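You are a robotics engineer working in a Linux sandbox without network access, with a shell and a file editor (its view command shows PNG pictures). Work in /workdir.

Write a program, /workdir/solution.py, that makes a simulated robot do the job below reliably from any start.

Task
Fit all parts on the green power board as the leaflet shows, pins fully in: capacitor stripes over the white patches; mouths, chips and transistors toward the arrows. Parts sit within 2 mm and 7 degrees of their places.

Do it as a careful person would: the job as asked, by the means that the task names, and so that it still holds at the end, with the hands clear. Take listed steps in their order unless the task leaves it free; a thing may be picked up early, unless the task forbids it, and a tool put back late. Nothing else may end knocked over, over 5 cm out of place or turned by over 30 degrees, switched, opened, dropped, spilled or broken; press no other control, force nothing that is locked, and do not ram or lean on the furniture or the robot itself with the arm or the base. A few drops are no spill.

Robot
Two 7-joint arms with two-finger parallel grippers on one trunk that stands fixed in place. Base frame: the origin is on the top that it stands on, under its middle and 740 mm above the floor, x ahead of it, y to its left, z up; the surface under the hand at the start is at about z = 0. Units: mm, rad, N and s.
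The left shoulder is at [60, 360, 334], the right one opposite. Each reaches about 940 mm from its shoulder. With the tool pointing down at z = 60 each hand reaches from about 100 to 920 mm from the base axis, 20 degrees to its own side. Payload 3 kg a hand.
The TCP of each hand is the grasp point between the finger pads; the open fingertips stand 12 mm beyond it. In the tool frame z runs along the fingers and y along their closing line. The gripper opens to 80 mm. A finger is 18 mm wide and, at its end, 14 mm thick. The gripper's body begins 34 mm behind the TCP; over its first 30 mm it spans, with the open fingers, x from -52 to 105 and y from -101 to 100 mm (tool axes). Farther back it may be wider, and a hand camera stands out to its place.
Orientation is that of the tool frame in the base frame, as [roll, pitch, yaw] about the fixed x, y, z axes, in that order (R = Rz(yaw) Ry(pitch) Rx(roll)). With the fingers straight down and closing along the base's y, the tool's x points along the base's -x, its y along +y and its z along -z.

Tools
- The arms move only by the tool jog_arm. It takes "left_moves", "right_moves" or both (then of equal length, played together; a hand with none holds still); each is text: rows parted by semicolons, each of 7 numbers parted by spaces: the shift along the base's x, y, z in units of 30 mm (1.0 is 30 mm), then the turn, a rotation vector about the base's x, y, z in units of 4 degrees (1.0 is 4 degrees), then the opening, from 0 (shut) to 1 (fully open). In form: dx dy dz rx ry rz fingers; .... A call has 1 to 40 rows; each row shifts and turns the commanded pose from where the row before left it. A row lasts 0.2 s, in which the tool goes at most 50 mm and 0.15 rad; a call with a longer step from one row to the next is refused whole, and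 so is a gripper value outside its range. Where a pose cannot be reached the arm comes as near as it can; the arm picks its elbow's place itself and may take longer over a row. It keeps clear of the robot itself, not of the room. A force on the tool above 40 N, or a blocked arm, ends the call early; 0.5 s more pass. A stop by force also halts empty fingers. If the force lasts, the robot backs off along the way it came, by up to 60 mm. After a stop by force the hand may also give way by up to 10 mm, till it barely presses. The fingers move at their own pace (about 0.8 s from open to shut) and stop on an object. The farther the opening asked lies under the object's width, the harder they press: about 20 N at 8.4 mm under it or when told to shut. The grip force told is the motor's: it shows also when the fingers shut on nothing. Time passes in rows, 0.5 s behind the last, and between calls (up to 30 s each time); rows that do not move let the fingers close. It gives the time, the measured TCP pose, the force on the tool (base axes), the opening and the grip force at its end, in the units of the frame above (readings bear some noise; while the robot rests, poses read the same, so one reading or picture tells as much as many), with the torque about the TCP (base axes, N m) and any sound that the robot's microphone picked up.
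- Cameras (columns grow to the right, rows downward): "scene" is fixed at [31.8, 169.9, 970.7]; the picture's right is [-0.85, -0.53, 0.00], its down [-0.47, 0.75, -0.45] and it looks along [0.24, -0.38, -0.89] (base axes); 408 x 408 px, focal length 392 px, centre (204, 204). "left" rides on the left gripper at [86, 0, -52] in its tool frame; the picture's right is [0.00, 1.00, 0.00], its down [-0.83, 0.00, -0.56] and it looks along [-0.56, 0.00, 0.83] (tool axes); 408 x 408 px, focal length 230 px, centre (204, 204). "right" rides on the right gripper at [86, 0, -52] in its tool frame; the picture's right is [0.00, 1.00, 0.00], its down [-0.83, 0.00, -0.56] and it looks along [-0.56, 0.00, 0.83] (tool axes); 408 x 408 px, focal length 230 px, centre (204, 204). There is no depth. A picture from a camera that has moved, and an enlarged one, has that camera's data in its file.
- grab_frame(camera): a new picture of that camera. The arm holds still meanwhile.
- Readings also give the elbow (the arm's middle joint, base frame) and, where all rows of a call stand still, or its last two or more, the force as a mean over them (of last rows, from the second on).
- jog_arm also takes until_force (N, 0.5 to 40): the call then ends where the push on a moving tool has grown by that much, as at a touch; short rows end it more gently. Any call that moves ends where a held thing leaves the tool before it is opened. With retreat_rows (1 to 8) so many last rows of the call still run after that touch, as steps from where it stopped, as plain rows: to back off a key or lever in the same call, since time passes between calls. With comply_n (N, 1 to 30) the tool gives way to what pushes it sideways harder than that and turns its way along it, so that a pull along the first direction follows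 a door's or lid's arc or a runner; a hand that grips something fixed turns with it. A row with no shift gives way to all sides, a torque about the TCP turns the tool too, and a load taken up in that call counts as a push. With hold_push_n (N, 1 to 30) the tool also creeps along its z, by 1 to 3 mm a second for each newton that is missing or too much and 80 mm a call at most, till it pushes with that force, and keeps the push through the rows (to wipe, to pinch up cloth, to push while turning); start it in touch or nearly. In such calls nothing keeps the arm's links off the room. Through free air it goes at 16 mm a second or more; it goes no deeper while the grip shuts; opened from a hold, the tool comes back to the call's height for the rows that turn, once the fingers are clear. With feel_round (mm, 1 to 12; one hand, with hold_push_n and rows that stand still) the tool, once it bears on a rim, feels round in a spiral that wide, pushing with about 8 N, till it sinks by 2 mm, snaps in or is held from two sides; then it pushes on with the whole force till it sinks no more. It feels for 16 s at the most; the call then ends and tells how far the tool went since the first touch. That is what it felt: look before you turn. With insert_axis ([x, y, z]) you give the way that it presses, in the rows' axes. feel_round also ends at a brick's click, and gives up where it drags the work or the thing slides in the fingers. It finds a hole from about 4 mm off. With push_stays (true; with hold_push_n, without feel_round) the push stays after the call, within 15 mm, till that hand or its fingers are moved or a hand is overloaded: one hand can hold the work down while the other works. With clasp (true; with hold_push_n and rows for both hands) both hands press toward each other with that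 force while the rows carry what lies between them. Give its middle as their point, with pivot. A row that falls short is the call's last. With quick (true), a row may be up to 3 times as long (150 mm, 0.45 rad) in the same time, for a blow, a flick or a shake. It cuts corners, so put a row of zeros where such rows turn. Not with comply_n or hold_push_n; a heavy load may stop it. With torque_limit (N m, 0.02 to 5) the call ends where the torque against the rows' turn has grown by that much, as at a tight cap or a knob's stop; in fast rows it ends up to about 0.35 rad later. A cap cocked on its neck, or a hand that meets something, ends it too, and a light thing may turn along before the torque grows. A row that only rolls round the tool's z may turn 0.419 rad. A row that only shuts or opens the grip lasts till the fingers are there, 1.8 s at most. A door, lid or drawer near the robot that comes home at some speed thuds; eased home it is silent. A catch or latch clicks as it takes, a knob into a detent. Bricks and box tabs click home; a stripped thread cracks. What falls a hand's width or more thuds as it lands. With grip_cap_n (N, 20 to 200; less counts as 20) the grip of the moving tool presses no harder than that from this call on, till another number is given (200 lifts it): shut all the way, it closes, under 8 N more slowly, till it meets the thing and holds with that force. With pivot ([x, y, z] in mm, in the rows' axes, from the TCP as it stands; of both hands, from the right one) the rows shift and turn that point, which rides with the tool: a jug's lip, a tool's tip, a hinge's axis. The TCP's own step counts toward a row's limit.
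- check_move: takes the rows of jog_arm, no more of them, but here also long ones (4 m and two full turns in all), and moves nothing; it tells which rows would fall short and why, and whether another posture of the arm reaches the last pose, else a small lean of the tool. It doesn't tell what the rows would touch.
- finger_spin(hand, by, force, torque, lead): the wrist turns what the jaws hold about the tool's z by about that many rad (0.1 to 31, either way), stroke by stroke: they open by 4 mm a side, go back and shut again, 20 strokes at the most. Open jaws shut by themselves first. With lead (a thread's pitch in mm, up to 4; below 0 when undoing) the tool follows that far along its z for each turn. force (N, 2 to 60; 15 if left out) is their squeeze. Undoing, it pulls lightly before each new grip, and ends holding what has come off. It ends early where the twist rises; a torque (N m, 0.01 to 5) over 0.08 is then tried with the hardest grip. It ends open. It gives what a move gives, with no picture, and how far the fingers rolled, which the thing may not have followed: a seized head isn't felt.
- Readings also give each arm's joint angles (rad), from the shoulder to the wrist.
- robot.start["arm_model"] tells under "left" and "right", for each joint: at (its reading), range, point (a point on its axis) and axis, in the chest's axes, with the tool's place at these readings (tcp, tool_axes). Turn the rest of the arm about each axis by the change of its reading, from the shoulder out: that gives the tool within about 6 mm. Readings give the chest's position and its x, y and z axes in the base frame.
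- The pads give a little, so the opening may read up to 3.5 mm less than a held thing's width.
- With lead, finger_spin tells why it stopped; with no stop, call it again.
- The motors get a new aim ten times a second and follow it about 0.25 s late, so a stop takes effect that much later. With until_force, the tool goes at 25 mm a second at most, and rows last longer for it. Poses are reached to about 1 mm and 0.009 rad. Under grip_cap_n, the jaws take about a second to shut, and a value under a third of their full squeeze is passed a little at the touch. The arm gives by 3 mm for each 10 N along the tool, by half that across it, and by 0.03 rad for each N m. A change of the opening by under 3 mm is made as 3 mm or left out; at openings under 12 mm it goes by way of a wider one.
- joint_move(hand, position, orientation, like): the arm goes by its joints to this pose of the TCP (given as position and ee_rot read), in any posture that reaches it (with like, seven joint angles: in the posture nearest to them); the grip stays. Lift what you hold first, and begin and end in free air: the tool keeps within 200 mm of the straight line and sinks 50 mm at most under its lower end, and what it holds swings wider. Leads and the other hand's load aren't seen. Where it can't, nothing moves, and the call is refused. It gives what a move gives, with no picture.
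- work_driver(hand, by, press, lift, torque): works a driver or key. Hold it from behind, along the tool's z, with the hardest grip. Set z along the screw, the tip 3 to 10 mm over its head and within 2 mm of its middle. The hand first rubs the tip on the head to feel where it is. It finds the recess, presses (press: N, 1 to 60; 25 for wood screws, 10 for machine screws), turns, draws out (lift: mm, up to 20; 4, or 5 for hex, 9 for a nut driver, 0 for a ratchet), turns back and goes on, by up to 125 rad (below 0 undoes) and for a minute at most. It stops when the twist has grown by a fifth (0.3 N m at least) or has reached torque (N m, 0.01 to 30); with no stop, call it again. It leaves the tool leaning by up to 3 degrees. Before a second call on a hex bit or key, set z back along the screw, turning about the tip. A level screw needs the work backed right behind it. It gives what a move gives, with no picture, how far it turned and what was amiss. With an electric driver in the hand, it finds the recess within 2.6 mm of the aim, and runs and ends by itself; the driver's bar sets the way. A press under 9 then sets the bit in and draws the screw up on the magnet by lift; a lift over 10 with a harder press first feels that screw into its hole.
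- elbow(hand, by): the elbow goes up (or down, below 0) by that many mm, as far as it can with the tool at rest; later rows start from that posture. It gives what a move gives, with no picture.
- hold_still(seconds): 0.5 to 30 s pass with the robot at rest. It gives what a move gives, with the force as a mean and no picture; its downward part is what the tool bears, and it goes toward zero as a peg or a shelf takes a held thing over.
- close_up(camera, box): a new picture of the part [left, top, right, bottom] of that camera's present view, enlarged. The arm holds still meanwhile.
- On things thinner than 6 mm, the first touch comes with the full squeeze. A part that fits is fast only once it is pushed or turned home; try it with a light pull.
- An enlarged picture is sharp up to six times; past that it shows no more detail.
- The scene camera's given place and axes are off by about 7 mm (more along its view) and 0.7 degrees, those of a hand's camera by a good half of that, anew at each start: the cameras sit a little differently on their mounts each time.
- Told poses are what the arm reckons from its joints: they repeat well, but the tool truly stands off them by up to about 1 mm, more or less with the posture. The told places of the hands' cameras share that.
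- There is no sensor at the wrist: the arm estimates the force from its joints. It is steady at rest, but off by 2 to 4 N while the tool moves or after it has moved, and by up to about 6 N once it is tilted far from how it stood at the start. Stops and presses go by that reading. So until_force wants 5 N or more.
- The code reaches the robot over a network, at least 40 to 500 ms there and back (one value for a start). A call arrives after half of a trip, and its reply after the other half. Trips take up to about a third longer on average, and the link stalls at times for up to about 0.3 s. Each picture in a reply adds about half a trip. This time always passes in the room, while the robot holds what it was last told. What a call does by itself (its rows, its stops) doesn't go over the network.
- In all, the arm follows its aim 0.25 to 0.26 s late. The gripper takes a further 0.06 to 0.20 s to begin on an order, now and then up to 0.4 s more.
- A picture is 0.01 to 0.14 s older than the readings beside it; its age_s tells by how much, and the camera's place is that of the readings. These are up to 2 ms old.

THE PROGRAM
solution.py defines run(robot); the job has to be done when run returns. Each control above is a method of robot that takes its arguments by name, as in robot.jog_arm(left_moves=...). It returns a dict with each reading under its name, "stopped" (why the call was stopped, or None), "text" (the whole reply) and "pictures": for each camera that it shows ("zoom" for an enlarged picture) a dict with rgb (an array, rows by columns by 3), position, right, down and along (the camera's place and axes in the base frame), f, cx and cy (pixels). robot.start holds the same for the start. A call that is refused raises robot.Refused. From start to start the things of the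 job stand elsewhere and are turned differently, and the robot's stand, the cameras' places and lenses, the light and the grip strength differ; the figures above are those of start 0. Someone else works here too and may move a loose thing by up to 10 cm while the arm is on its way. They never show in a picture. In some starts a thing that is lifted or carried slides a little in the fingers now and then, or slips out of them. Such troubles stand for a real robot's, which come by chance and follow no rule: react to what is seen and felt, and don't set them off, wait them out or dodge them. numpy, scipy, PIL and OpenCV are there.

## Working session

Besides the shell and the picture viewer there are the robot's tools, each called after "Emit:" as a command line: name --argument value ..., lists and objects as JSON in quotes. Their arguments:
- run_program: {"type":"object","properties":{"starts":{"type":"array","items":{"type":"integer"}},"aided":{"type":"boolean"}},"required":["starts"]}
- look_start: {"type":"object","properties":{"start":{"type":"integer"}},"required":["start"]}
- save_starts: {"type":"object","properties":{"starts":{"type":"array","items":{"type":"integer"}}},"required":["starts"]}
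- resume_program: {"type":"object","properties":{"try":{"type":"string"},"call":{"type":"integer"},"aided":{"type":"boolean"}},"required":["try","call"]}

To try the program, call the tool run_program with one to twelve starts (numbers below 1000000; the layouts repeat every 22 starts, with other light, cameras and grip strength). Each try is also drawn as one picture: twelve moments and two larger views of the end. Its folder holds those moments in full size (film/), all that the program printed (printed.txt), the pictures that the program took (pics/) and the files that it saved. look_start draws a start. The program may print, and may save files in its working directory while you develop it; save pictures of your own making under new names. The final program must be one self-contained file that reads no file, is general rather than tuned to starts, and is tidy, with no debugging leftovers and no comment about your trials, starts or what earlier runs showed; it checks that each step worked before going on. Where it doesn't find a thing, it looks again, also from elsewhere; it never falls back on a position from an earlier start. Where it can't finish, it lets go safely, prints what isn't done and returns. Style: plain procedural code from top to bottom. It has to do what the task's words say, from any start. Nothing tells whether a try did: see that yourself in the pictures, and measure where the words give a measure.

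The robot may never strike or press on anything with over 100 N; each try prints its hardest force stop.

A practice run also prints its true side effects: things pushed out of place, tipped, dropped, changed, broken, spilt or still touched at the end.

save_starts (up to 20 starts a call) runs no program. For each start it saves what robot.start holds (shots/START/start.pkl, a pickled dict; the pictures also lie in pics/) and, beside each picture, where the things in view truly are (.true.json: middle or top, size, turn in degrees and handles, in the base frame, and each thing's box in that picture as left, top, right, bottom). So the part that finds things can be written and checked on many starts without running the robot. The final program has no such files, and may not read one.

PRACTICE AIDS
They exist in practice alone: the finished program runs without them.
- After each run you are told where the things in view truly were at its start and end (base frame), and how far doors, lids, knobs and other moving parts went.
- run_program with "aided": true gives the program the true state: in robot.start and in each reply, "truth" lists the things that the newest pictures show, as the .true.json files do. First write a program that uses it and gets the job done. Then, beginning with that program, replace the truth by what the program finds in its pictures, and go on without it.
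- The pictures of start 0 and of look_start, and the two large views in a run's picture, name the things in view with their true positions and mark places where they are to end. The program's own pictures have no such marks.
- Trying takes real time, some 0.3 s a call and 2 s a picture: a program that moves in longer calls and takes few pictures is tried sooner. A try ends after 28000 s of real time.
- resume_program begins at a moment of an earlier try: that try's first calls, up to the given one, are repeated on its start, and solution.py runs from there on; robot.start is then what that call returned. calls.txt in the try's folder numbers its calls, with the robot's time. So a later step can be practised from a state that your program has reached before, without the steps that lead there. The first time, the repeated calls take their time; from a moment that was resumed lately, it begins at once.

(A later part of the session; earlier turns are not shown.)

```bash
cd /workdir && cat src/p1b_models* src/p2*
```

```text
# ---------------------------------------------------------------- what the parts look like

# Hue, saturation from and to, width across the hue, brightness from and to.
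PAINTS = {
    "mat": (211, 0.30, 0.56, 0.045, 18, 190), "foam": (343, 0.18, 0.42, 0.05, 40, 250),
    "black": (215, -0.10, 0.16, 0.07, 0, 70), "silver": (215, -0.08, 0.26, 0.06, 75, 255),
    "white": (215, -0.08, 0.16, 0.06, 65, 255), "blue": (231, 0.42, 0.85, 0.10, 35, 255),
    "yellow": (45, 0.48, 0.85, 0.09, 50, 255), "tape": (57, 0.48, 0.85, 0.09, 45, 255),
    "orange": (20, 0.52, 0.85, 0.10, 55, 255), "copper": (20, 0.45, 0.85, 0.12, 25, 255),
    "red": (359, 0.55, 0.90, 0.10, 40, 255), "green": (130, 0.40, 0.75, 0.11, 30, 220),
    "teal": (171, 0.42, 0.80, 0.09, 25, 190), "brown": (12, 0.14, 0.45, 0.10, 18, 135),
}
PAINT_NAMES = list(PAINTS)
PAINT_TABLE = np.array(list(PAINTS.values()), np.float32)


def block(paint, x, y, z):
    return paint, np.array(list(itertools.product(x, y, z)), float)


def prism(paint, outline, ends, axes="xyz"):
    """An outline in the first two of the axes, drawn out along the third."""
    points = np.array([(a, b, c) for a, b in outline for c in ends], float)
    return paint, points[:, [axes.index(axis) for axis in "xyz"]]


def arc(radius, middle=(0, 0), start=0, end=345, step=15):
    turns = np.radians(np.arange(start, end + 1, step))
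    return np.c_[np.cos(turns), np.sin(turns)] * radius + middle


def rounded(x, y, radius):
    """The outline of a rectangle with these half sides and round corners."""
    quarter = arc(radius, (x - radius, y - radius), 0, 90, 22.5)
    return np.vstack([quarter * sign for sign in itertools.product((1, -1), repeat=2)])


def terminal(paint, ways):
    side = [(-6.5, 0), (6.5, 0), (6.5, 20), (-3.5, 20), (-6.5, 17)]
    solids = [prism(paint, side, (-4 * ways, 4 * ways), "yzx")]
    for x in np.arange(ways) * 8 - 4 * (ways - 1):
        solids += [block("white", (x - 2.9, x + 2.9), (-6.6, -6.5), (3, 11.2)),
                   block("black", (x - 2, x + 2), (-6.7, -6.6), (4.6, 9.6)),
                   prism("silver", arc(2.6, (x, 1), step=30), (20, 20.1))]
    return solids


def capacitor(paint, radius, height):
    return [prism(paint, arc(radius), (0, height)),
            prism("white", arc(radius + 0.15, (0, 0), -120, -60), (3.5, height + 0.05)),
            prism("silver", arc(0.76 * radius), (height, height + 0.1))]


SHAPES = {
    "relay": [block("blue", (-14.5, 14.5), (-6.3, 6.3), (0, 21.5)), block("white", (-12.5, -9.5), (-5, 5), (21.5, 21.6))],
    "film capacitor": [block("yellow", (-13, 13), (-5.5, 5.5), (0, 20))],
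    "fuse holder": [block("black", (-16, 16), (-6, 6), (0, 10)), block("silver", (6, 11), (-3.5, 3.5), (10, 17)),
                    block("silver", (-11, -6), (-3.5, 3.5), (10, 17)), prism("white", arc(2.5, (0, 14.5), step=30), (-6, 6), "yzx")],
    "orange terminal": terminal("orange", 2),
    "green terminal": terminal("green", 3),
    "drum inductor": [prism("black", arc(9), (0, 3.3)), prism("copper", arc(7.7), (3.3, 19)), prism("black", arc(9), (19, 22))],
    "small capacitor": capacitor("teal", 8, 25.7),
    "control card": [block("black", (-16, 16), (-4, 4), (0, 8)), block("red", (-19, 19), (-0.8, 0.8), (8, 33))],
    "transformer": [block("black", (-16, 16), (-17, 17), (0, 4)), block("black", (-18, 18), (-6, 6), (4, 27)),
                    prism("tape", rounded(11.3, 14, 3), (4, 31)), prism("red", arc(2.5, (-5, -7.7), step=30), (31, 31.1))],
    "ring choke": [block("black", (-14, 14), (-9, 9), (0, 3)), prism("green", arc(12.7, (0, 15.7)), (-5.5, 5.5), "xzy"),
                   prism("copper", arc(14, (0, 15.7), -60, 60), (-6.5, 6.5), "xzy"),
                   prism("copper", arc(14, (0, 15.7), 120, 240), (-6.5, 6.5), "xzy")],
    "large capacitor": capacitor("brown", 12.5, 36),
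    "heat sink": [block("silver", (-16, 16), (-1, 1), (0, 36))]
    + [block("silver", (x - 0.55, x + 0.55), (-6.5, 6.5), (0, 36)) for x in (-16.45, -12.7, -8.85, 8.85, 12.7, 16.45)],
}


def facets(points):
    """The planes (normal, offset) of a convex solid, and the corners that lie on each."""
    planes = np.unique(ConvexHull(points).equations.round(5) + 0.0, axis=0)
    return planes, np.abs(points @ planes[:, :3].T + planes[:, 3]).T < 0.002


def spread(a, b, spacing):
    count = max(1, round(np.linalg.norm(b - a) / spacing))
    return a + (b - a) * (np.arange(count)[:, None] + 0.5) / count


def face_points(corners, normal, spacing):
    """A grid of points that covers a convex face, and the area for which each stands."""
    u = unit(np.cross(normal, np.eye(3)[np.argmin(np.abs(normal))]))
    axes = np.array([u, np.cross(normal, u)])
    flat = (corners - corners[0]) @ axes.T
    low, high = flat.min(0), flat.max(0)
    grid = np.array(list(itertools.product(*(spread(low[i:i + 1], high[i:i + 1], spacing)[:, 0] for i in (0, 1)))))
    outline = ConvexHull(flat)
    grid = grid[(grid @ outline.equations[:, :2].T + outline.equations[:, 2]).max(1) < 1e-6]
    return corners[0] + grid @ axes, outline.volume / max(len(grid), 1)


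def packed(solids):
    """The planes of some solids in one array, and where those of each begin."""
    planes = [facets(points)[0] for points in solids]
    return np.vstack(planes), np.cumsum([0] + [len(p) for p in planes[:-1]])


def depth_inside(pack, points):
    """How deep each point lies in each solid; below 0 outside."""
    planes, starts = pack
    return -np.maximum.reduceat(points @ planes[:, :3].T + planes[:, 3], starts, axis=1)


def first_hit(pack, eye, points):
    """For rays from the eye through the points: the first solid met (or -1), and how far before the point."""
    planes, starts = pack
    rays = points - eye
    slope = (unit(rays) @ planes[:, :3].T).astype(np.float32) + np.float32(1e-7)
    t = -(planes[:, :3] @ eye + planes[:, 3]).astype(np.float32) / slope
    enter = np.maximum.reduceat(np.where(slope < 0, t, 0), starts, axis=1)
    leave = np.minimum.reduceat(np.where(slope > 0, t, 1e6), starts, axis=1)
    enter[enter >= leave] = 1e6
    nearest = enter.min(1)
    return np.where(nearest < 1e6, enter.argmin(1), -1), np.linalg.norm(rays, axis=1) - nearest


def build_model(kind):
    """Points on the faces, edges and pins of a part, from its solids."""
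    solids = [points for _, points in SHAPES[kind]]
    paints = np.array([PAINT_NAMES.index(paint) for paint, _ in SHAPES[kind]])
    pack, skin, edges = packed(solids), [], []
    for paint, points in zip(paints, solids):
        planes, on = facets(points)
        thin = np.ptp(points, axis=0).min() < 0.2
        for plane, corners in zip(planes, on):
            grid, area = face_points(points[corners], plane[:3], 1.0)
            skin += [(*p, *plane[:3], area, paint) for p in grid]
        for i, j in itertools.combinations(range(len(planes)), 2):
            shared = points[on[i] & on[j]]
            if len(shared) >= 2 and np.linalg.norm(shared[-1] - shared[0]) > 0.5:
                along = unit(shared[-1] - shared[0])
                edges += [(*p, *along, *planes[i, :3], *planes[j, :3], thin) for p in spread(shared[0], shared[-1], 1.3)]
    skin, edges = np.array(skin), np.array(edges)
    skin = skin[depth_inside(pack, skin[:, :3] + 0.03 * skin[:, 3:6]).max(1) < 0]
    edges = edges[depth_inside(pack, edges[:, :3]).max(1) < 0.02]
    tips = np.array([(x, y, -PIN_LENGTH) for x, y in PINS[kind]])
    return dict(solids=solids, paints=paints, pack=pack, skin=skin, edges=edges, tips=tips,
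                corners=np.vstack(solids + [tips]), middle=np.array([0, 0, skin[:, 2].max() / 2]),
                pins=np.vstack([tips + [0, 0, up] for up in (1.0, 1.7, 2.4, 3.1, 3.8)]))


MODELS = {kind: build_model(kind) for kind in SHAPES}
CARRIER = packed([block("black", (-139, 139), (-74, 74), (0, BOARD_TOP - 0.5))[1]])

# Of these paints a part shows at least so many square mm, however it lies.
MARKS = {
    "relay": [("blue", 90)], "film capacitor": [("yellow", 120)], "fuse holder": [("black", 100)],
    "orange terminal": [("orange", 60)], "green terminal": [("green", 90)], "drum inductor": [("copper", 60), ("black", 150)],
    "small capacitor": [("teal", 40)], "control card": [("red", 80)], "transformer": [("tape", 150)],
    "ring choke": [("copper", 30)], "large capacitor": [("brown", 90)], "heat sink": [("silver", 200)],
}

# ---------------------------------------------------------------- the arms

def read_arm_model():
    start = S["robot"].start
    chest = shift(*start["chest position"])
    chest[:3, :3] = np.array(start["chest axes"]).T
    S["arms"] = {}
    for hand in HANDS:
        m = start["arm_model"][hand]
        tool = shift(*m["tcp"])
        tool[:3, :3] = Rotation.from_matrix(np.array(m["tool_axes"]).T).as_matrix()
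        S["arms"][hand] = dict(at=np.array(m["at"]), range=np.array(m["range"]), tool=chest @ tool,
                               point=carry(chest, m["point"]), axis=unit(np.array(m["axis"]) @ chest[:3, :3].T))


def forward(hand, q):
    """Tool pose at these joint angles, and a point and the axis of each joint."""
    m = S["arms"][hand]
    R, p = np.eye(3), np.zeros(3)
    points, axes = np.empty((7, 3)), np.empty((7, 3))
    for i, step in enumerate(Rotation.from_rotvec(m["axis"] * (q - m["at"])[:, None]).as_matrix()):
        points[i], axes[i] = R @ m["point"][i] + p, R @ m["axis"][i]
        R = R @ step
        p = points[i] - R @ m["point"][i]
    T = shift(*p)
    T[:3, :3] = R
    return T @ m["tool"], points, axes


def posture(hand, T, near=None):
    """Joint angles for a tool pose, with the elbow up and some way from the joints' ends, or None."""
    m = S["arms"][hand]
    low, high = m["range"][:, 0] + JOINT_MARGIN, m["range"][:, 1] - JOINT_MARGIN
    wrist = T[:3, 3] - 207 * T[:3, 2] - m["point"][0]
    if not 150 < np.linalg.norm(wrist) < 800:
        return None
    if near is None:
        q = np.array([np.arctan2(wrist[1], wrist[0]) * m["axis"][0, 2], 0.2, 0, 2.0, 0, 1.0, 0])
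        q[6] = difference(forward(hand, q)[0], T)[3:] @ forward(hand, q)[2][6]
    else:
        q = np.array(near, float)
    for _ in range(40):
        now, points, axes = forward(hand, q)
        error = difference(now, T) / [300, 300, 300, 1, 1, 1]
        if np.abs(error).max() < 0.001:
            q[6] = (q[6] - low[6]) % (2 * np.pi) + low[6]
            return q if q[6] < high[6] else None
        J = np.r_[np.cross(axes, now[:3, 3] - points).T / 300, axes.T]
        J[:, :6] *= (q[:6] > low[:6]) & (q[:6] < high[:6]) | ((J.T @ error)[:6] * (low + high - 2 * q)[:6] > 0)
        back = J.T @ np.linalg.inv(J @ J.T + 0.001 * np.eye(6))
        step = back @ error + (np.eye(7) - back @ J)[:, 2] * -q[2] * min(0.5, 5 * np.abs(error).max())
        q += step / max(1, 2 * np.abs(step).max())
        q[:6] = np.clip(q[:6], low[:6], high[:6])
    return None


def command(name, **arguments):
    reply = getattr(S["robot"], name)(**arguments)
    if "left_position" in reply:
        S["reading"] = reply
    return reply


def tool(hand):
    T = shift(*S["reading"][hand + "_position"])
    T[:3, :3] = Rotation.from_euler("xyz", S["reading"][hand + "_ee_rot"]).as_matrix()
    return T


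def joints(hand):
    return np.array(S["reading"][hand + "_joint angles"])


def gap(hand):
    return S["reading"][hand + "_finger_gap"]


def rows_through(hand, poses, step=42.0):
    """Rows of jog_arm that lead from the commanded pose through these poses."""
    rows, last = [], S["aim"][hand]
    for T in poses:
        d = difference(last, T)
        n = int(np.ceil(max(np.linalg.norm(d[:3]) / step, np.linalg.norm(d[3:]) / 0.14, 1e-6)))
        row = np.r_[d[:3] / 30 / n, np.degrees(d[3:]) / 4 / n, S["opening"][hand] / 80]
        rows += [" ".join("%.5f" % x for x in row)] * n
        last = T
    return rows


def follow(hand, poses, step=42.0, **options):
    """Moves through the poses; tells whether the hand got to the last without a stop."""
    rows = rows_through(hand, poses, step)
    for i in range(0, len(rows), 40):
        reply = command("jog_arm", **{hand + "_moves": ";".join(rows[i:i + 40])}, **options)
        if reply["stopped"]:
            S["aim"][hand] = tool(hand)
            return False
    S["aim"][hand] = poses[-1]
    distance, turned = apart(tool(hand), poses[-1])
    if distance > 5 or turned > 2:
        S["aim"][hand] = tool(hand)
        return False
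    return True
```

```bash
cd /workdir && cat src/p3*
```

```text
# ---------------------------------------------------------------- keeping clear of things

def box_skin(box, spacing):
    """Points on the faces of a box."""
    axes = [np.linspace(box[i], box[i + 1], int(np.ceil((box[i + 1] - box[i]) / spacing)) + 1) for i in (0, 2, 4)]
    points = np.stack(np.meshgrid(*axes, indexing="ij"), -1).reshape(-1, 3)
    return points[((points == box[0::2]) | (points == box[1::2])).any(1)]


FINGER_SKIN = np.vstack([box_skin(b, 4.6) for b in FINGER])
PALM_SKIN = np.vstack([box_skin(np.add(b, [-2, 2, -2, 2, -1, 1]), 12) for b in PALM])
BALL = unit(np.array([p for p in itertools.product((-1, 0, 1), repeat=3) if any(p)], float))


def finger_skin(opening):
    one = FINGER_SKIN + [0, opening / 2, 0]
    return np.vstack([one, one * [1, -1, 1]])


def finger_boxes(least, most):
    """The boxes that both fingers sweep between two openings."""
    one = np.array(FINGER) + [0, 0, least / 2, most / 2, 0, 0]
    return np.vstack([one, one[:, [0, 1, 3, 2, 4, 5]] * [1, 1, -1, -1, 1, 1]])


def place_pose(number):
    _, x, y, degrees = PLACES[number]
    return shift(x, y, BOARD_TOP) @ turn("z", degrees)


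def map_cells(points):
    cells = np.rint(carry(inverse(S["board"]), points)[..., :2] - MAP_CORNER).astype(int)
    return np.clip(cells[..., 0], 0, MAP_SIZE[0] - 1), np.clip(cells[..., 1], 0, MAP_SIZE[1] - 1)


def map_furniture():
    """Heights of the bench and of what stands fixed on it, on a 1 mm grid."""
    H = np.zeros(MAP_SIZE, np.float32)
    x0, y0 = MAP_CORNER
    for left, right in LEAFLETS:
        H[left - x0:right - x0, 245 - y0:] = np.minimum(1.75 * np.arange(MAP_SIZE[1] - 245 + y0), 265) + 2
    for left, right, near, far, height in FURNITURE:
        H[left - x0:right - x0 + 1, near - y0:far - y0 + 1] = height
    feet = [(*MAST, 2000)] + [(*S["arms"][hand]["point"][0, :2], 72, 140) for hand in HANDS]
    for x, y, radius, height in feet:
        i, j = map_cells([x, y, 0])
        cv2.circle(H, (int(j), int(i)), radius, height, -1)
    S["furniture"] = H
    S["foam"], S["clutter"] = np.zeros(MAP_SIZE, np.uint8), np.zeros(MAP_SIZE, np.uint8)


def grown(H, radius):
    size = 2 * radius + 1
    shape = cv2.MORPH_ELLIPSE if radius < 10 else cv2.MORPH_RECT
    return cv2.dilate(H, cv2.getStructuringElement(shape, (size, size)))


def draw_part(H, kind, pose):
    for solid in MODELS[kind]["solids"]:
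        corners = carry(pose, solid)
        i, j = map_cells(corners)
        i0, j0 = i.min(), j.min()
        patch = H[i0:i.max() + 1, j0:j.max() + 1]
        outline = cv2.convexHull(np.c_[j - j0, i - i0].astype(np.int32))
        np.maximum(patch, cv2.fillConvexPoly(np.zeros_like(patch), outline, float(corners[:, 2].max())), out=patch)


def map_heights():
    """Brings the height maps up to date: as they are, and grown by some safety margins."""
    known = np.zeros(MAP_SIZE, np.float32)
    for fit in S["seen"]:
        draw_part(known, fit["kind"], shift(0, 0, 4) @ fit["pose"])
    known, ground = grown(known, 10), FOAM_TOP * S["foam"]
    H = np.maximum(S["furniture"], np.where(S["clutter"], np.where(known > 0, known, ground + TALLEST), ground))
    for number in S["fitted"]:
        draw_part(H, PLACES[number][0], S["board"] @ place_pose(number))
    S["heights"] = {radius: grown(H, radius) for radius in (0, 1, 3, 6, 20)}


def headroom(points, margin):
    """How far the lowest of these points is over whatever lies within the margin around it."""
    return (points[:, 2] - S["heights"][margin][map_cells(points)]).min()


def arm_balls(hand, q):
    """The arm as a chain of balls, in the order of ARM_RADII."""
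    T, points, axes = forward(hand, q)
    shoulder, elbow, wrist = points[1], points[3], points[5]
    return np.array([shoulder - [0, 0, 250], shoulder - [0, 0, 165], shoulder - [0, 0, 80],
                     shoulder - 70 * axes[1], shoulder + 70 * axes[1], *np.linspace(shoulder, points[2], 4)[:3],
                     elbow - 55 * axes[3], elbow + 55 * axes[3], *np.linspace(elbow, wrist, 5)[1:4],
                     wrist - 45 * axes[5], wrist + 45 * axes[5],
                     *carry(T, [(0, 0, -215), (0, 0, -140), (0, -65, -70), (0, 0, -70), (0, 65, -70), (90, 0, -65), (0, 0, -15)])])


def ball_gaps(one, two):
    return np.linalg.norm(one[:, None] - two, axis=2) - ARM_RADII[:, None] - ARM_RADII


def arm_room(hand, q, other=None):
    """The arm's least distance from its own foot and, at the given joint angles, the other arm; -1 if it meets the room."""
    middles = arm_balls(hand, q)
    if "heights" in S and headroom((middles[8:17, None] + ARM_RADII[8:17, None, None] * BALL).reshape(-1, 3), 6) < 5:
        return -1
    room = ball_gaps(middles, middles)[13:, :6].min()
    return room if other is None else min(room, ball_gaps(middles, arm_balls(OTHER[hand], other)).min())


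def hand_is_clear(hand, T, margin):
    """Whether the hand, with room for a part if it holds one, keeps this margin."""
    if "heights" not in S:
        return T[2, 3] > 230
    skin = [PALM_SKIN[::2], finger_skin(S["opening"][hand])[::5]]
    if S["held"][hand]:
        skin.append(BALL * 26 + [0, 0, 14])
    return headroom(carry(T, np.vstack(skin)), margin) > margin


def strain(hand, q):
    """A cost for a posture: 0 where the arm is at ease."""
    ends = S["arms"][hand]["range"]
    room = np.minimum(q - ends[:, 0], ends[:, 1] - q)
    return 4 * np.maximum(0.3 - room, 0).sum() + 2 * max(1.3 - q[3], 0) + 2 * max(abs(q[2]) - 0.3, 0)


def effort(hand, poses, other=TUCKED):
    """What the worst of these poses costs the arm, or None if it does not get to all of them."""
    q, worst = None, 0
    for T in poses:
        q, last = posture(hand, T, q), q
        if q is None or last is not None and np.abs(q - last).max() > 1:
            return None
        room = arm_room(hand, q, other)
        if room < ARM_MARGIN:
            return None
        worst = max(worst, strain(hand, q) + max(45 - room, 0) / 20)
    return worst


# ---------------------------------------------------------------- getting about

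def back(T, distance):
    return T @ shift(0, 0, -distance)


def line(A, B, spacing=15):
    """Poses on the straight way from A to B."""
    d = difference(A, B)
    n = int(max(np.linalg.norm(d[:3]), 150 * np.linalg.norm(d[3:])) / spacing) + 1
    return [placed(twist(d[3:] * k) @ A, A[:3, 3] + d[:3] * k) for k in np.arange(1, n + 1) / n]


def swing_is_clear(hand, start, end):
    """Whether the arm can go straight from one set of joint angles to the other."""
    way = np.linspace(start, end, int(np.abs((end - start) * [1, 1, 1, 1, 0.7, 0.7, 0.5]).max() / 0.05) + 2)
    other = joints(OTHER[hand])
    least = min(30, arm_room(hand, start, other) - 3, arm_room(hand, end, other) - 3)
    return (all(hand_is_clear(hand, forward(hand, q)[0], 20) for q in way)
            and all(arm_room(hand, q, other) > least for q in way[1::2]))


def route(hand, start, end):
    """Postures through which the arm can swing from one to the other, or None."""
    if swing_is_clear(hand, start, end):
        return [end]
    chance = np.random.default_rng(0)
    for attempt in range(150):
        via = start + (end - start) * (0.5 + (chance.random(7) - 0.5) * min(attempt / 10, 1))
        via[1:6] += (TUCKED - via)[1:6] * chance.random() * min(0.15 + attempt / 20, 1)
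        if swing_is_clear(hand, via, end) and swing_is_clear(hand, start, via):
            return [via, end]
    return None


def swing(hand, end):
    """Moves the joints to these angles, in hops in which the tool goes nearly straight."""
    start = joints(hand)
    for count in range(1, 6):
        way = np.linspace(start, end, 2 * count + 1)
        spots = np.array([forward(hand, q)[0][:3, 3] for q in way])
        bulge = np.linalg.norm(spots[1::2] - (spots[:-1:2] + spots[2::2]) / 2, axis=1).max()
        if bulge < 140 and np.abs(end - start).max() < 2.6 * count:
            break
    for last, q in zip(way[::2], way[2::2]):
        T = forward(hand, q)[0]
        try:
            reply = command("joint_move", hand=hand, position=T[:3, 3].tolist(), like=q.tolist(),
                            orientation=Rotation.from_matrix(T[:3, :3]).as_euler("xyz").tolist())
            arrived = not reply["stopped"] and apart(tool(hand), T)[0] < 5
            S["aim"][hand] = T if arrived else tool(hand)
        except S["robot"].Refused:
            steps = np.linspace(last, q, int(np.abs(q - last).max() / 0.08) + 2)[1:]
            arrived = follow(hand, [forward(hand, between)[0] for between in steps])
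        if not arrived:
            return False
    return True


def gateway(hand, T, q):
    """The nearest pose over or behind this one that is in free air, and its posture."""
    for distance in (0, 30, 60, 100, 150, 220):
        for gate in (shift(0, 0, distance) @ T, back(T, distance))[:2 if T[2, 2] < -0.5 else 1]:
            angles = posture(hand, gate, q) if distance else q
            if angles is not None and np.abs(angles - q).max() < 1 and hand_is_clear(hand, gate, 20):
                if not distance or arm_room(hand, angles, joints(OTHER[hand])) > ARM_MARGIN:
                    return gate, angles
    return None, None


def travel(hand, T, goal=None):
    """Takes the hand through free air to a pose; tells whether it got there."""
    goal = posture(hand, T) if goal is None else goal
    if goal is None or arm_room(hand, goal, joints(OTHER[hand])) < ARM_MARGIN:
        return False
    if np.abs(goal - joints(hand)).max() < 0.5 and all(hand_is_clear(hand, P, 6) for P in line(S["aim"][hand], T)):
        if follow(hand, [T]):
            return True
    way_out, way_in = gateway(hand, S["aim"][hand], joints(hand)), gateway(hand, T, goal)
    if way_out[0] is None or way_in[0] is None:
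        return False
    if apart(way_out[0], S["aim"][hand])[0] > 1:
        follow(hand, [way_out[0]], step=30)
    way = route(hand, joints(hand), way_in[1]) or route(hand, way_out[1], way_in[1])
    if way is None or not all(swing(hand, q) for q in way):
        return False
    return apart(way_in[0], T)[0] < 1 or follow(hand, [T], step=30)


def park(hand):
    """Folds the arm over its own shoulder, out of the other one's way."""
    T = forward(hand, TUCKED)[0]
    if apart(S["aim"][hand], T)[0] < 1 or travel(hand, T, TUCKED):
        return True
    follow(hand, [shift(0, 0, 60) @ S["aim"][hand]], step=15, until_force=20)
    return travel(hand, T, TUCKED)


def work_with(hand):
    if not park(OTHER[hand]) and park(hand):
        park(OTHER[hand])
    S["working"] = hand
```

```bash
cd /workdir && cat src/p4* src/p5*
```

```text
# ---------------------------------------------------------------- pictures

def read_mounts():
    """Where the cameras sit on the hands, as told; calibrate() corrects this."""
    S["mount"], S["lens"], S["balance"] = {}, {}, {}
    for hand in HANDS:
        picture = S["robot"].start["pictures"][hand]
        camera = shift(*picture["position"])
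        axes = np.array([picture["right"], picture["down"], picture["along"]]).T
        camera[:3, :3] = Rotation.from_matrix(axes).as_matrix()
        S["mount"][hand] = inverse(tool(hand)) @ camera
        S["lens"][hand] = dict(f=picture["f"], centre=np.array([picture["cx"], picture["cy"]]),
                               size=picture["rgb"].shape[0])
        S["balance"][hand] = np.ones(3)


def project(view, points):
    """Pixel positions (pixel middles are whole numbers) of points."""
    p = carry(inverse(view["camera"]), points)
    return view["centre"] + view["f"] * p[..., :2] / np.maximum(p[..., 2:], 1)


def on_level(view, pixels, z):
    """Where the rays through these pixels meet a level plane."""
    flat = (np.asarray(pixels, float) - view["centre"]) / view["f"]
    rays = np.concatenate([flat, np.ones_like(flat[..., :1])], -1) @ view["camera"][:3, :3].T
    return view["camera"][:3, 3] + rays * (z - view["camera"][2, 3]) / rays[..., 2:]


def photograph(hand, target, radius):
    """An enlarged picture of all within a radius of a point, by the hand's camera as it stands."""
    lens = dict(S["lens"][hand], camera=tool(hand) @ S["mount"][hand])
    depth = carry(inverse(lens["camera"]), target)[2]
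    half = np.clip(lens["f"] * radius / depth, lens["size"] / 12, lens["size"] / 2)
    middle = np.clip(project(lens, target), half, lens["size"] - half)
    box = [int(round(x)) for x in (*(middle - half), *(middle + half))]
    picture = command("close_up", camera=hand, box=box)["pictures"]["zoom"]
    rgb = np.clip(picture["rgb"] * S["balance"][hand], 0, 255).astype(np.float32)
    blinds = [(tool(h), finger_pack(round(gap(h)))) for h in HANDS if apart(tool(h), shift(*target))[0] < 150]
    return mark_bench(dict(rgb=rgb, camera=lens["camera"], f=picture["f"], hand=hand, tool=tool(hand),
                           centre=np.array([picture["cx"], picture["cy"]]) - 0.5,
                           blinds=blinds + ([(S["board"], CARRIER)] if "board" in S else [])))


def finger_pack(opening):
    return packed([block("black", b[0:2], b[2:4], b[4:6])[1] for b in finger_boxes(opening, opening) + [-0.6, 0.6] * 3])


def sample(image, pixels, border=cv2.BORDER_REPLICATE):
    pixels = pixels.astype(np.float32)
    return cv2.remap(image, pixels[..., 0], pixels[..., 1], cv2.INTER_LINEAR, borderMode=border)


def viewpoints(hand, target, distance, elevation):
    """Tool poses from which the hand's camera sees a point, with their costs, the cheapest first."""
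    found = []
    for bearing in range(0, 360, 30) if elevation < 90 else (0,):
        eye = target + distance * carry(turn("z", bearing) @ turn("y", elevation), [-1, 0, 0])
        if "heights" in S and headroom(np.linspace(target, eye, 12)[3:], 0) < 0:
            continue
        for heading, lean in itertools.product(range(0, 360, 30), (0, 20, 45)):
            T = turn("z", heading) @ turn("y", lean) @ DOWN
            T = placed(T, eye - T[:3, :3] @ S["mount"][hand][:3, 3])
            off = angle((T @ S["mount"][hand])[:3, 2], unit(target - eye))
            work = effort(hand, [T]) if off < 30 and hand_is_clear(hand, T, 20) else None
            if work is not None:
                found.append((work + off / 40 + lean / 100 + 0.2 * np.abs(posture(hand, T) - joints(hand)).max(), T))
    return sorted(found, key=lambda item: item[0])


def look(target, radius, stands):
    """A picture of a point from the first of these distances and elevations that a camera gets to, or None."""
    for distance, elevation in stands:
        options = [(cost + 0.7 * (hand != S["working"]), hand, T) for hand in HANDS if not S["held"][hand]
                   for cost, T in viewpoints(hand, np.asarray(target, float), distance, elevation)[:2]]
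        for cost, hand, T in sorted(options, key=lambda item: item[0]):
            if cost < 4.5:
                work_with(hand)
                if travel(hand, T):
                    return photograph(hand, target, radius)
    return None


# ---------------------------------------------------------------- finding the board

def holes(numbers):
    """The holes of these places that show as light rings, in the board's frame."""
    pins = [carry(place_pose(n), [*pin, 0]) for n in numbers for pin in PINS[PLACES[n][0]]
            if not (PLACES[n][0] in ("small capacitor", "large capacitor") and pin[1] < 0)]
    return np.array(pins)


def find_rings(view, middle, radius):
    """The solder rings that a picture shows on the board's level, around a point."""
    steps = np.arange(-radius, radius, 0.25)
    x, y = np.meshgrid(middle[0] + steps, middle[1] + steps, indexing="ij")
    flat = sample(view["rgb"][..., 0], project(view, np.stack([x, y, np.full_like(x, BOARD_TOP)], -1)))
    r = np.hypot(*np.mgrid[-14:15, -14:15]) / 4
    ring = cv2.GaussianBlur(((r > 1.1) & (r < 2.3)).astype(np.float32), (0, 0), 1.4)
    match = cv2.matchTemplate(flat, ring, cv2.TM_CCOEFF_NORMED)
    strong = (match > 0.62) & (cv2.matchTemplate(flat, ring, cv2.TM_CCOEFF) > 1000) & (match == grown(match, 10))
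    found = []
    for i, j in np.argwhere(strong[1:-1, 1:-1]) + 1:
        fine = [(a - c) / (2 * (a - 2 * b + c) - 1e-9) for a, b, c in (match[i - 1:i + 2, j], match[i, j - 1:j + 2])]
        found.append([x[i + 14, 0] + fine[0] / 4, y[0, j + 14] + fine[1] / 4, BOARD_TOP])
    return np.array(found).reshape(-1, 3)


def pair_up(expected, rings, reach, tolerance=1.2):
    """Indices of the holes and rings that agree, after the common shift on which most of them do."""
    offsets = rings[None, :, :2] - expected[:, None, :2]
    i, j = np.nonzero(np.linalg.norm(offsets, axis=2) < reach)
    if not len(i):
        return i, j
    near = np.linalg.norm(offsets[i, j][:, None] - offsets[i, j], axis=2) < tolerance
    best = near[np.argmax(near.sum(1) - np.linalg.norm(offsets[i, j], axis=1) / (2 * reach))]
    return i[best], j[best]


def board_from_rings(rings, guess, reach):
    """The board's pose that explains the most rings, and their number."""
    pattern = holes(range(len(PLACES)))
    poses = [guess @ turn("z", flip + degrees) for flip in (0, 180) for degrees in np.arange(-4, 4.1, 1)]
    i, j = max((pair_up(carry(T, pattern), rings, reach, 1.5) for T in poses), key=lambda pairs: len(pairs[0]))
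    if len(i) < 3:
        return guess, 0
    a, b = (p[:, 0] + 1j * p[:, 1] for p in (pattern[i], rings[j]))
    spin = np.angle(np.vdot(a - a.mean(), b - b.mean()))
    middle = b.mean() - np.exp(1j * spin) * a.mean()
    return shift(middle.real, middle.imag, 0) @ turn("z", np.degrees(spin)), len(i)


def green_plates(view):
    """Rough poses of the green patches in a picture, those of the board's size first."""
    r, g, b = np.moveaxis(cv2.GaussianBlur(view["rgb"], (0, 0), 1), 2, 0)
    green = cv2.morphologyEx(((g > 1.2 * r) & (g > 1.12 * b)).astype(np.uint8), cv2.MORPH_CLOSE, np.ones((5, 5)))
    plates = []
    for outline in cv2.findContours(green, cv2.RETR_EXTERNAL, cv2.CHAIN_APPROX_NONE)[0]:
        middle, (length, width), degrees = cv2.minAreaRect(
            on_level(view, outline[:, 0], BOARD_TOP)[:, :2].astype(np.float32))
        if length < width:
            length, width, degrees = width, length, degrees + 90
        misfit = abs(length - 244) + abs(width - 141)
        if misfit < 90:
            plates.append((misfit, shift(*middle, 0) @ turn("z", degrees)))
    return [T for _, T in sorted(plates, key=lambda plate: plate[0])]


def find_board():
    for x, y in ((310, -130), (310, -330), (310, 100), (310, -530), (450, -130), (310, 350)):
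        view = look([x, y, 0], 440, [(440, 90), (440, 75)])
        for guess in green_plates(view)[:2] if view else []:
            middle = guess[:3, 3] + [0, 0, BOARD_TOP]
            rings = find_rings(photograph(view["hand"], middle, 145), middle, 150)
            board, count = board_from_rings(rings, guess, 25)
            if count >= 15:
                S["board"] = board
                return True
    return False


def calibrate(hand):
    """Finds the camera's true mount and colour cast, and the board as this arm reckons it."""
    work_with(hand)
    shoulder = S["arms"][hand]["point"][0]
    spots = carry(S["board"], [(x, 0, BOARD_TOP) for x in range(-70, 71, 20)])
    spot = min(spots, key=lambda p: abs(np.linalg.norm((p - shoulder)[:2]) - 480))
    stands = [(cost + extra, T) for distance, elevation, extra in ((190, 90, 0), (180, 65, 0), (230, 55, 0.7), (300, 50, 1.5))
              for cost, T in viewpoints(hand, spot, distance, elevation)]
    pattern, sightings, whites, tried = holes(range(len(PLACES))), [], [], []
    patches = carry(S["board"], [(x, -10, BOARD_TOP) for x in (-56, -53, -50, -18, -15, -12)])
    while stands and len(sightings) < 4 and len(tried) < 9:
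        _, T = min(stands, key=lambda stand: stand[0] - min([apart(stand[1], P)[1] for P in tried] + [90]) / 20)
        tried.append(T)
        if not travel(hand, T):
            continue
        view = photograph(hand, spot, 95)
        rings = find_rings(view, spot, 130)
        i, j = pair_up(carry(S["board"], pattern), rings, 16, 2.5)
        if len(i) >= 10:
            sightings.append((view, pattern[i], project(view, rings[j])))
            moved = (rings[j] - carry(S["board"], pattern[i])).mean(0)
            whites += list(sample(view["rgb"], project(view, patches + moved)[None], cv2.BORDER_CONSTANT)[0])
    if len(sightings) < 3:
        return False

    def misfit(x):
        board, mount = S["board"] @ twist([0, 0, x[3] / 100], x[:3]), S["mount"][hand] @ twist(x[7:10] / 100, x[4:7])
        errors = [x[2:3], x[4:7] * 0.02, x[7:10] * 0.15, x[10:] * 0.6]
        for (view, points, pixels), wobble in zip(sightings, x[10:].reshape(-1, 6)):
            camera = view["tool"] @ twist(wobble[3:] / 400, wobble[:3]) @ mount
            errors.append((project(dict(view, camera=camera), carry(board, points)) - pixels).ravel() * 170 / view["f"])
        return np.concatenate(errors)

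    x = least_squares(misfit, np.zeros(10 + 6 * len(sightings)), loss="soft_l1", f_scale=0.2).x
    S["mount"][hand] = S["mount"][hand] @ twist(x[7:10] / 100, x[4:7])
    S["board of"][hand] = S["board"] @ twist([0, 0, x[3] / 100], [x[0], x[1], 0])
    whites = np.array([w for w in whites if w.min() > 90 and w.max() < 250]).reshape(-1, 3)
    if len(whites):
        white = np.median(whites / whites.mean(1, keepdims=True), axis=0)
        S["balance"][hand] = np.clip(1 / white, 0.8, 1.25)
    return True

# ---------------------------------------------------------------- fitting a model to pictures

ON_BENCH = (4, 4, 0.5, 0.05, 0.05, 0.3)  # how far a first guess of a loose part's pose is trusted


def likeness(rgb, paint):
    """How well colours agree with a paint (a name, or an array of numbers): 0 to 1."""
    number = PAINT_NAMES.index(paint) if isinstance(paint, str) else paint
    hue, pale, deep, width, dark, bright = np.moveaxis(PAINT_TABLE[number], -1, 0)
    r, g, b = np.moveaxis(rgb, -1, 0)
    value = np.maximum(np.maximum(r, g), b)
    x, y = r - (g + b) / 2, (g - b) * 0.866
    cos, sin = np.cos(np.radians(hue)), np.sin(np.radians(hue))
    along, across = x * cos + y * sin, np.abs(y * cos - x * sin)
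    off = np.maximum(np.maximum(pale * value - along, along - deep * value), 0) ** 2
    off += np.maximum(across - width * value, 0) ** 2
    off = off / (1.5 + 0.035 * value) ** 2 + np.maximum(np.maximum(dark - value, value - bright), 0) ** 2 / 150
    return np.exp(-off / 2)


def mark_bench(view):
    """Adds to a view where it shows the foam pads, and how much each pixel looks like bare mat or foam."""
    rgb = cv2.GaussianBlur(view["rgb"], (0, 0), 0.8)
    mat, foam = likeness(rgb, "mat"), likeness(rgb, "foam")
    dimmest = 0.75 * np.median(rgb[mat > 0.5, 2]) if (mat > 0.5).mean() > 0.1 else 70
    count, labels, stats, _ = cv2.connectedComponentsWithStats(
        cv2.morphologyEx(((foam > 0.5) & (rgb[..., 0] > dimmest)).astype(np.uint8), cv2.MORPH_OPEN, disc(3)))
    view["pads"] = np.zeros(mat.shape, np.uint8)
    for label in range(1, count):
        if stats[label, 4] > 300 * (view["f"] / view["camera"][2, 3]) ** 2:
            cv2.fillConvexPoly(view["pads"], cv2.convexHull(cv2.findNonZero((labels == label).astype(np.uint8))), 1)
    if view["pads"].any():
        foam *= (rgb[..., 0] > 0.5 * np.median(rgb[view["pads"] > 0, 0])) * cv2.dilate(view["pads"], disc(3))
        mat = np.maximum(mat, foam)
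    view["bare"] = mat
    return view


def disc(radius):
    return cv2.getStructuringElement(cv2.MORPH_ELLIPSE, (2 * int(round(radius)) + 1,) * 2)


def gain(rgb, bare, paint):
    """What it counts for a pose that it puts this paint on these colours."""
    return likeness(rgb, paint) * (1.5 - bare) - 0.5 - 0.3 * bare


def in_sight(model, pose, view, points):
    """Which points of a part a picture shows: neither the part itself nor a blind is in the way."""
    eye = carry(inverse(pose), view["camera"][:3, 3])
    pixels = project(view, carry(pose, points))
    seen = (pixels > 3).all(1) & (pixels < len(view["rgb"]) - 4).all(1) & (first_hit(model["pack"], eye, points)[1] < 0.4)
    for T, pack in view["blinds"]:
        seen &= first_hit(pack, carry(inverse(T), view["camera"][:3, 3]), carry(inverse(T) @ pose, points))[1] < 0
    return seen


def profiles(pose, view, points, along, reach):
    """The colours on short lines across edges: their directions in space, steps in mm, and colours."""
    points, along = carry(pose, points), along @ pose[:3, :3].T
    rays = points - view["camera"][:3, 3]
    across = unit(np.cross(along, rays))
    step = max(0.15, 0.7 * np.linalg.norm(rays, axis=1).mean() / view["f"])
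    steps = np.arange(-int(reach / step) - 8, int(reach / step) + 9) * step
    lines = points[:, None] + steps[:, None] * across[:, None]
    colours = sum(sample(view["rgb"], project(view, lines + k * along[:, None])) for k in (-0.45, 0, 0.45)) / 3
    return points, across, steps, colours


def best_peaks(steps, strength, evidence, reach):
    """On each line the place of the likeliest peak, and its evidence."""
    before, at, after = strength[:, :-2], strength[:, 1:-1], strength[:, 2:]
    evidence = evidence[:, 1:-1] * (at >= before) * (at > after)
    rows, k = np.arange(len(at)), (evidence * np.exp(-0.5 * (steps[1:-1] / reach * 1.5) ** 2)).argmax(1)
    before, at, after = before[rows, k], at[rows, k], after[rows, k]
    fine = np.clip((after - before) / np.maximum(2 * (2 * at - before - after), 1e-6), -0.5, 0.5)
    return steps[k + 1] + fine * (steps[1] - steps[0]), evidence[rows, k]


def measure_edges(model, pose, view, reach):
    """Points on the visible edges, directions across them, how far off they show, and the evidence."""
    eye, edges = carry(inverse(pose), view["camera"][:3, 3]), model["edges"]
    toward = unit(eye - edges[:, :3])
    one, two = (edges[:, 6:9] * toward).sum(1), (edges[:, 9:12] * toward).sum(1)
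    sharp = (edges[:, 6:9] * edges[:, 9:12]).sum(1) < 0.75
    useful = ((one > 0) != (two > 0)) | (sharp & (np.minimum(one, two) > 0.12))
    edges = edges[useful & (np.abs((edges[:, 3:6] * toward).sum(1)) < 0.9)]
    edges = edges[in_sight(model, pose, view, edges[:, :3])]
    if not len(edges):
        return np.zeros((0, 8))
    points, across, steps, colours = profiles(pose, view, edges[:, :3], edges[:, 3:6], reach)
    colours = (colours[:, :-1] + colours[:, 1:]) / 2
    jump = np.linalg.norm(colours[:, 5:-3] - colours[:, 3:-5], axis=2)
    sides = [(colours[:, 1:-7] + colours[:, 2:-6]) / 2, (colours[:, 6:-2] + colours[:, 7:-1]) / 2]
    solids = [first_hit(model["pack"], eye, edges[:, :3] + k * across @ pose[:3, :3])[0] for k in (-0.45, 0.45)]
    paints = [model["paints"][np.where(a < 0, b, a)][:, None] for a, b in (solids, solids[::-1])]
    evidence = jump / (jump + 5 + 0.06 * np.maximum(*sides).max(2))
    for side, solid, paint in zip(sides, solids, paints):
        like = likeness(side, paint)
        evidence *= np.where(solid[:, None] < 0, 1 - 0.7 * like, 0.12 + 0.88 * like)
    off, evidence = best_peaks((steps[4:-5] + steps[5:-4]) / 2, jump, evidence, reach)
    return np.c_[points, across, off, evidence][np.maximum(*solids) >= 0]


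def measure_pins(model, pose, view, reach):
    """The same for the pins, which show as thin lines that differ from both their sides."""
    pins = model["pins"][in_sight(model, pose, view, model["pins"])]
    if not len(pins):
        return np.zeros((0, 8))
    points, across, steps, colours = profiles(pose, view, pins, np.tile([0, 0, 1.0], (len(pins), 1)), reach + 1)
    wide, half = min(7, int(round(1.0 / (steps[1] - steps[0])))), max(1, int(0.46 / (steps[1] - steps[0])))
    at = np.arange(7, len(steps) - 7)
    ridge = np.mean([np.minimum(*(np.linalg.norm(colours[:, at + k] - colours[:, at + side], axis=2)
                                  for side in (-wide, wide))) for k in range(-half, half + 1)], axis=0)
    off, evidence = best_peaks(steps[at], ridge, ridge ** 2 / (ridge ** 2 + 25 ** 2), reach)
    return np.c_[points, across, off, evidence]


def shifted(view, wobble):
    """The view with its camera moved by its share of the error between the arms' reckonings."""
    return dict(view, camera=shift(*(view.get("slack", np.zeros((3, 3))) @ wobble)) @ view["camera"])


def refine(kind, pose, views, reaches=(3, 2, 1.2, 0.7), wobble=(0, 0, 0), trust=(4, 4, 4, 0.3, 0.3, 0.3), prior=None):
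    """Moves a pose till the part's edges and pins lie on those of the pictures."""
    model, wobble = MODELS[kind], np.array(wobble, float)
    prior = (pose if prior is None else prior) @ shift(*model["middle"])
    firm = np.r_[1 / np.array(trust), 1, 1, 1] ** 2
    for reach in reaches:
        middle, rows = carry(pose, model["middle"]), []
        for view in views:
            for measure, weight in ((measure_edges, 1), (measure_pins, 2)):
                m = measure(model, pose, shifted(view, wobble), reach)
                rows.append(np.c_[m[:, 3:6], np.cross(m[:, :3] - middle, m[:, 3:6]),
                                  -m[:, 3:6] @ view.get("slack", np.zeros((3, 3))), m[:, 6], weight * m[:, 7]])
        rows = np.vstack(rows)
        J, off, evidence = rows[:, :9], rows[:, 9], rows[:, 10]
        pull, x = np.r_[difference(pose @ shift(*model["middle"]), prior), -wobble], np.zeros(9)
        for scale in reach * np.array([1, 0.6, 0.4, 0.3]):
            w = 4 * evidence / (1 + ((off - J @ x) / scale) ** 2) ** 2
            x = np.linalg.solve(J.T * w @ J + np.diag(firm), J.T @ (w * off) + firm * pull)
        pose = twist(x[3:6], middle + x[:3]) @ shift(*-middle) @ pose
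        wobble = wobble + x[6:]
    return judge(kind, pose, views, wobble)


def judge(kind, pose, views, wobble=np.zeros(3)):
    """How well a pose explains the pictures: a sum, and the shares of colours, edges and pins that agree."""
    model, colours, edges, pins = MODELS[kind], [], [], []
    for view in views:
        view, skin = shifted(view, wobble), model["skin"]
        facing = (unit(carry(inverse(pose), view["camera"][:3, 3]) - skin[:, :3]) * skin[:, 3:6]).sum(1)
        skin, facing = skin[facing > 0.1], facing[facing > 0.1]
        seen = in_sight(model, pose, view, skin[:, :3])
        if seen.any():
            pixels = project(view, carry(pose, skin[seen, :3]))[None]
            gains = gain(sample(view["rgb"], pixels), sample(view["bare"], pixels), skin[seen, 7].astype(int))[0]
            colours.append(np.c_[gains, (skin[:, 6] * facing)[seen]])
        for found, measure in ((edges, measure_edges), (pins, measure_pins)):
            m = measure(model, pose, view, 0.6)
            found.append(m[:, 7] * np.exp(-0.5 * (m[:, 6] / 0.35) ** 2))
    colours, edges, pins = np.vstack(colours + [[0, 1]]), np.concatenate(edges), np.concatenate(pins)
    return dict(kind=kind, pose=pose, wobble=wobble, colours=np.average(colours[:, 0], weights=colours[:, 1]),
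                edges=edges.sum() / max(len(edges), 1), pins=pins.sum() / max(len(pins), 1),
                score=0.3 * colours[:, 0] @ colours[:, 1] + (edges - 0.2).sum() + 4 * (pins - 0.3).sum())


def attitudes(tilts, step):
    """Orientations of a part: a group with all headings for each side that may be up."""
    return [[turn("z", heading) @ turn("x", tilt) @ turn("z", roll) for heading in range(0, 360, 15)] for tilt in tilts
            for roll in (range(0, 360, step) if 0 < tilt < 180 else [0])]


RESTING = attitudes((0, 90, 180), 90)
LEANING = attitudes((20, 45, 70, 115, 150), 45)


def match_templates(kind, view, spot, reach, groups):
    """For each group of orientations the one, and the place near the spot, that suits a picture best."""
    model, cell, half = MODELS[kind], 1.4, 22
    eye = view["camera"][:3, 3]
    depth, ahead = np.linalg.norm(spot - eye), unit(spot - eye)
    right = unit(np.cross(view["camera"][:3, 1], ahead))
    axes = np.array([right, np.cross(ahead, right), ahead])
    steps = np.arange(-int(reach / cell) - half, int(reach / cell) + half + 1) * cell
    plane = spot + np.stack(np.meshgrid(steps, steps), -1) @ axes[:2]
    pixels = project(view, plane)
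    rgb = sample(cv2.GaussianBlur(view["rgb"], (0, 0), 0.25 * cell * view["f"] / depth), pixels)
    inside = ((pixels > 0) & (pixels < len(view["rgb"]))).all(2)
    gains = {paint: (gain(rgb, sample(view["bare"], pixels), paint) * inside).astype(np.float32) for paint in set(model["paints"])}
    found = []
    for group in groups:
        tries = []
        for T in group:
            R = axes @ T[:3, :3]
            skin = model["skin"][model["skin"][:, 3:6] @ R[2] < 0.1]
            p = (skin[:, :3] - model["middle"] - 0.4 * skin[:, 3:6]) @ R.T
            order = np.argsort(-p[:, 2])
            cells = np.rint(p[order, :2] / (1 + p[order, 2:] / depth) / cell).astype(int) + half
            template = np.full((2 * half + 1,) * 2, -1)
            template[cells[:, 1], cells[:, 0]] = skin[order, 7]
            total = sum(cv2.matchTemplate(G, (template == paint).astype(np.float32), cv2.TM_CCORR) for paint, G in gains.items())
            _, best, _, (i, j) = cv2.minMaxLoc(total)
            tries.append((best, placed(T, plane[j + half, i + half]) @ shift(*-model["middle"])))
        found.append(max(tries, key=lambda item: item[0]))
    return sorted(found, key=lambda item: -item[0])


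def set_down(kind, pose, eye):
    """The pose moved along the line of sight till the part rests on the bench."""
    model = MODELS[kind]
    for _ in range(2):
        body, tips, middle = (carry(pose, p) for p in (model["skin"][::5, :3], model["tips"], model["middle"]))
        level = BOARD_TOP if 0 < S["furniture"][map_cells(middle)] < 30 else 0
        under = np.maximum(FOAM_TOP * (S["foam"][map_cells(body)] > 0), level)
        sink = min(np.percentile(body[:, 2] - under, 2), tips[:, 2].min() - level)
        pose = shift(*(middle - eye) * sink / (eye - middle)[2]) @ pose
    return pose


def rests(fit):
    """Whether a pose is one in which the part stays by itself on a level top."""
    up = fit["pose"][2, :3]
    return np.abs(up).max() > 0.98 or fit["kind"] in ROUND and abs(up[2]) < 0.15


def merit(fit):
    return fit["score"] * (1 if rests(fit) else 0.85)


def twins(kind, pose, flips):
    """The poses in which a part would have much the same outline."""
    middle = shift(*MODELS[kind]["middle"])
    rolls = range(0, 360, 20) if kind in ROUND else (0, 180)
    return [pose @ middle @ turn("x", flip) @ turn("z", roll) @ inverse(middle) for flip in flips for roll in rolls]


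def best_twin(fit, views, doubt=0, flips=(0, 180), **options):
    """The fit turned the way round that explains the pictures best, if that is better by more than the doubt."""
    kind = fit["kind"]
    fits = sorted((judge(kind, T, views, fit["wobble"]) for T in twins(kind, fit["pose"], flips)), key=lambda f: -f["score"])
    fits = [refine(kind, f["pose"], views, (1.5, 1, 0.7), f["wobble"], **options) for f in fits[:4]]
    return max(fits + [fit], key=lambda f: f["score"] - doubt * (apart(f["pose"], fit["pose"])[1] > 90))


def recognise(kind, view, spot, reach):
    """The likeliest fits of a loose part near a spot to one picture from above, the best first."""
    eye, fits = view["camera"][:3, 3], []
    for groups, count in ((RESTING, 4), (LEANING, 8)):
        rough = match_templates(kind, view, spot, reach, groups)[:count]
        some = [refine(kind, set_down(kind, T, eye), [view], trust=ON_BENCH) for _, T in rough]
        fits += [best_twin(f, [view], trust=ON_BENCH) for f in sorted(some, key=lambda f: -f["score"])[:2]]
    return sorted(fits, key=merit, reverse=True)
```

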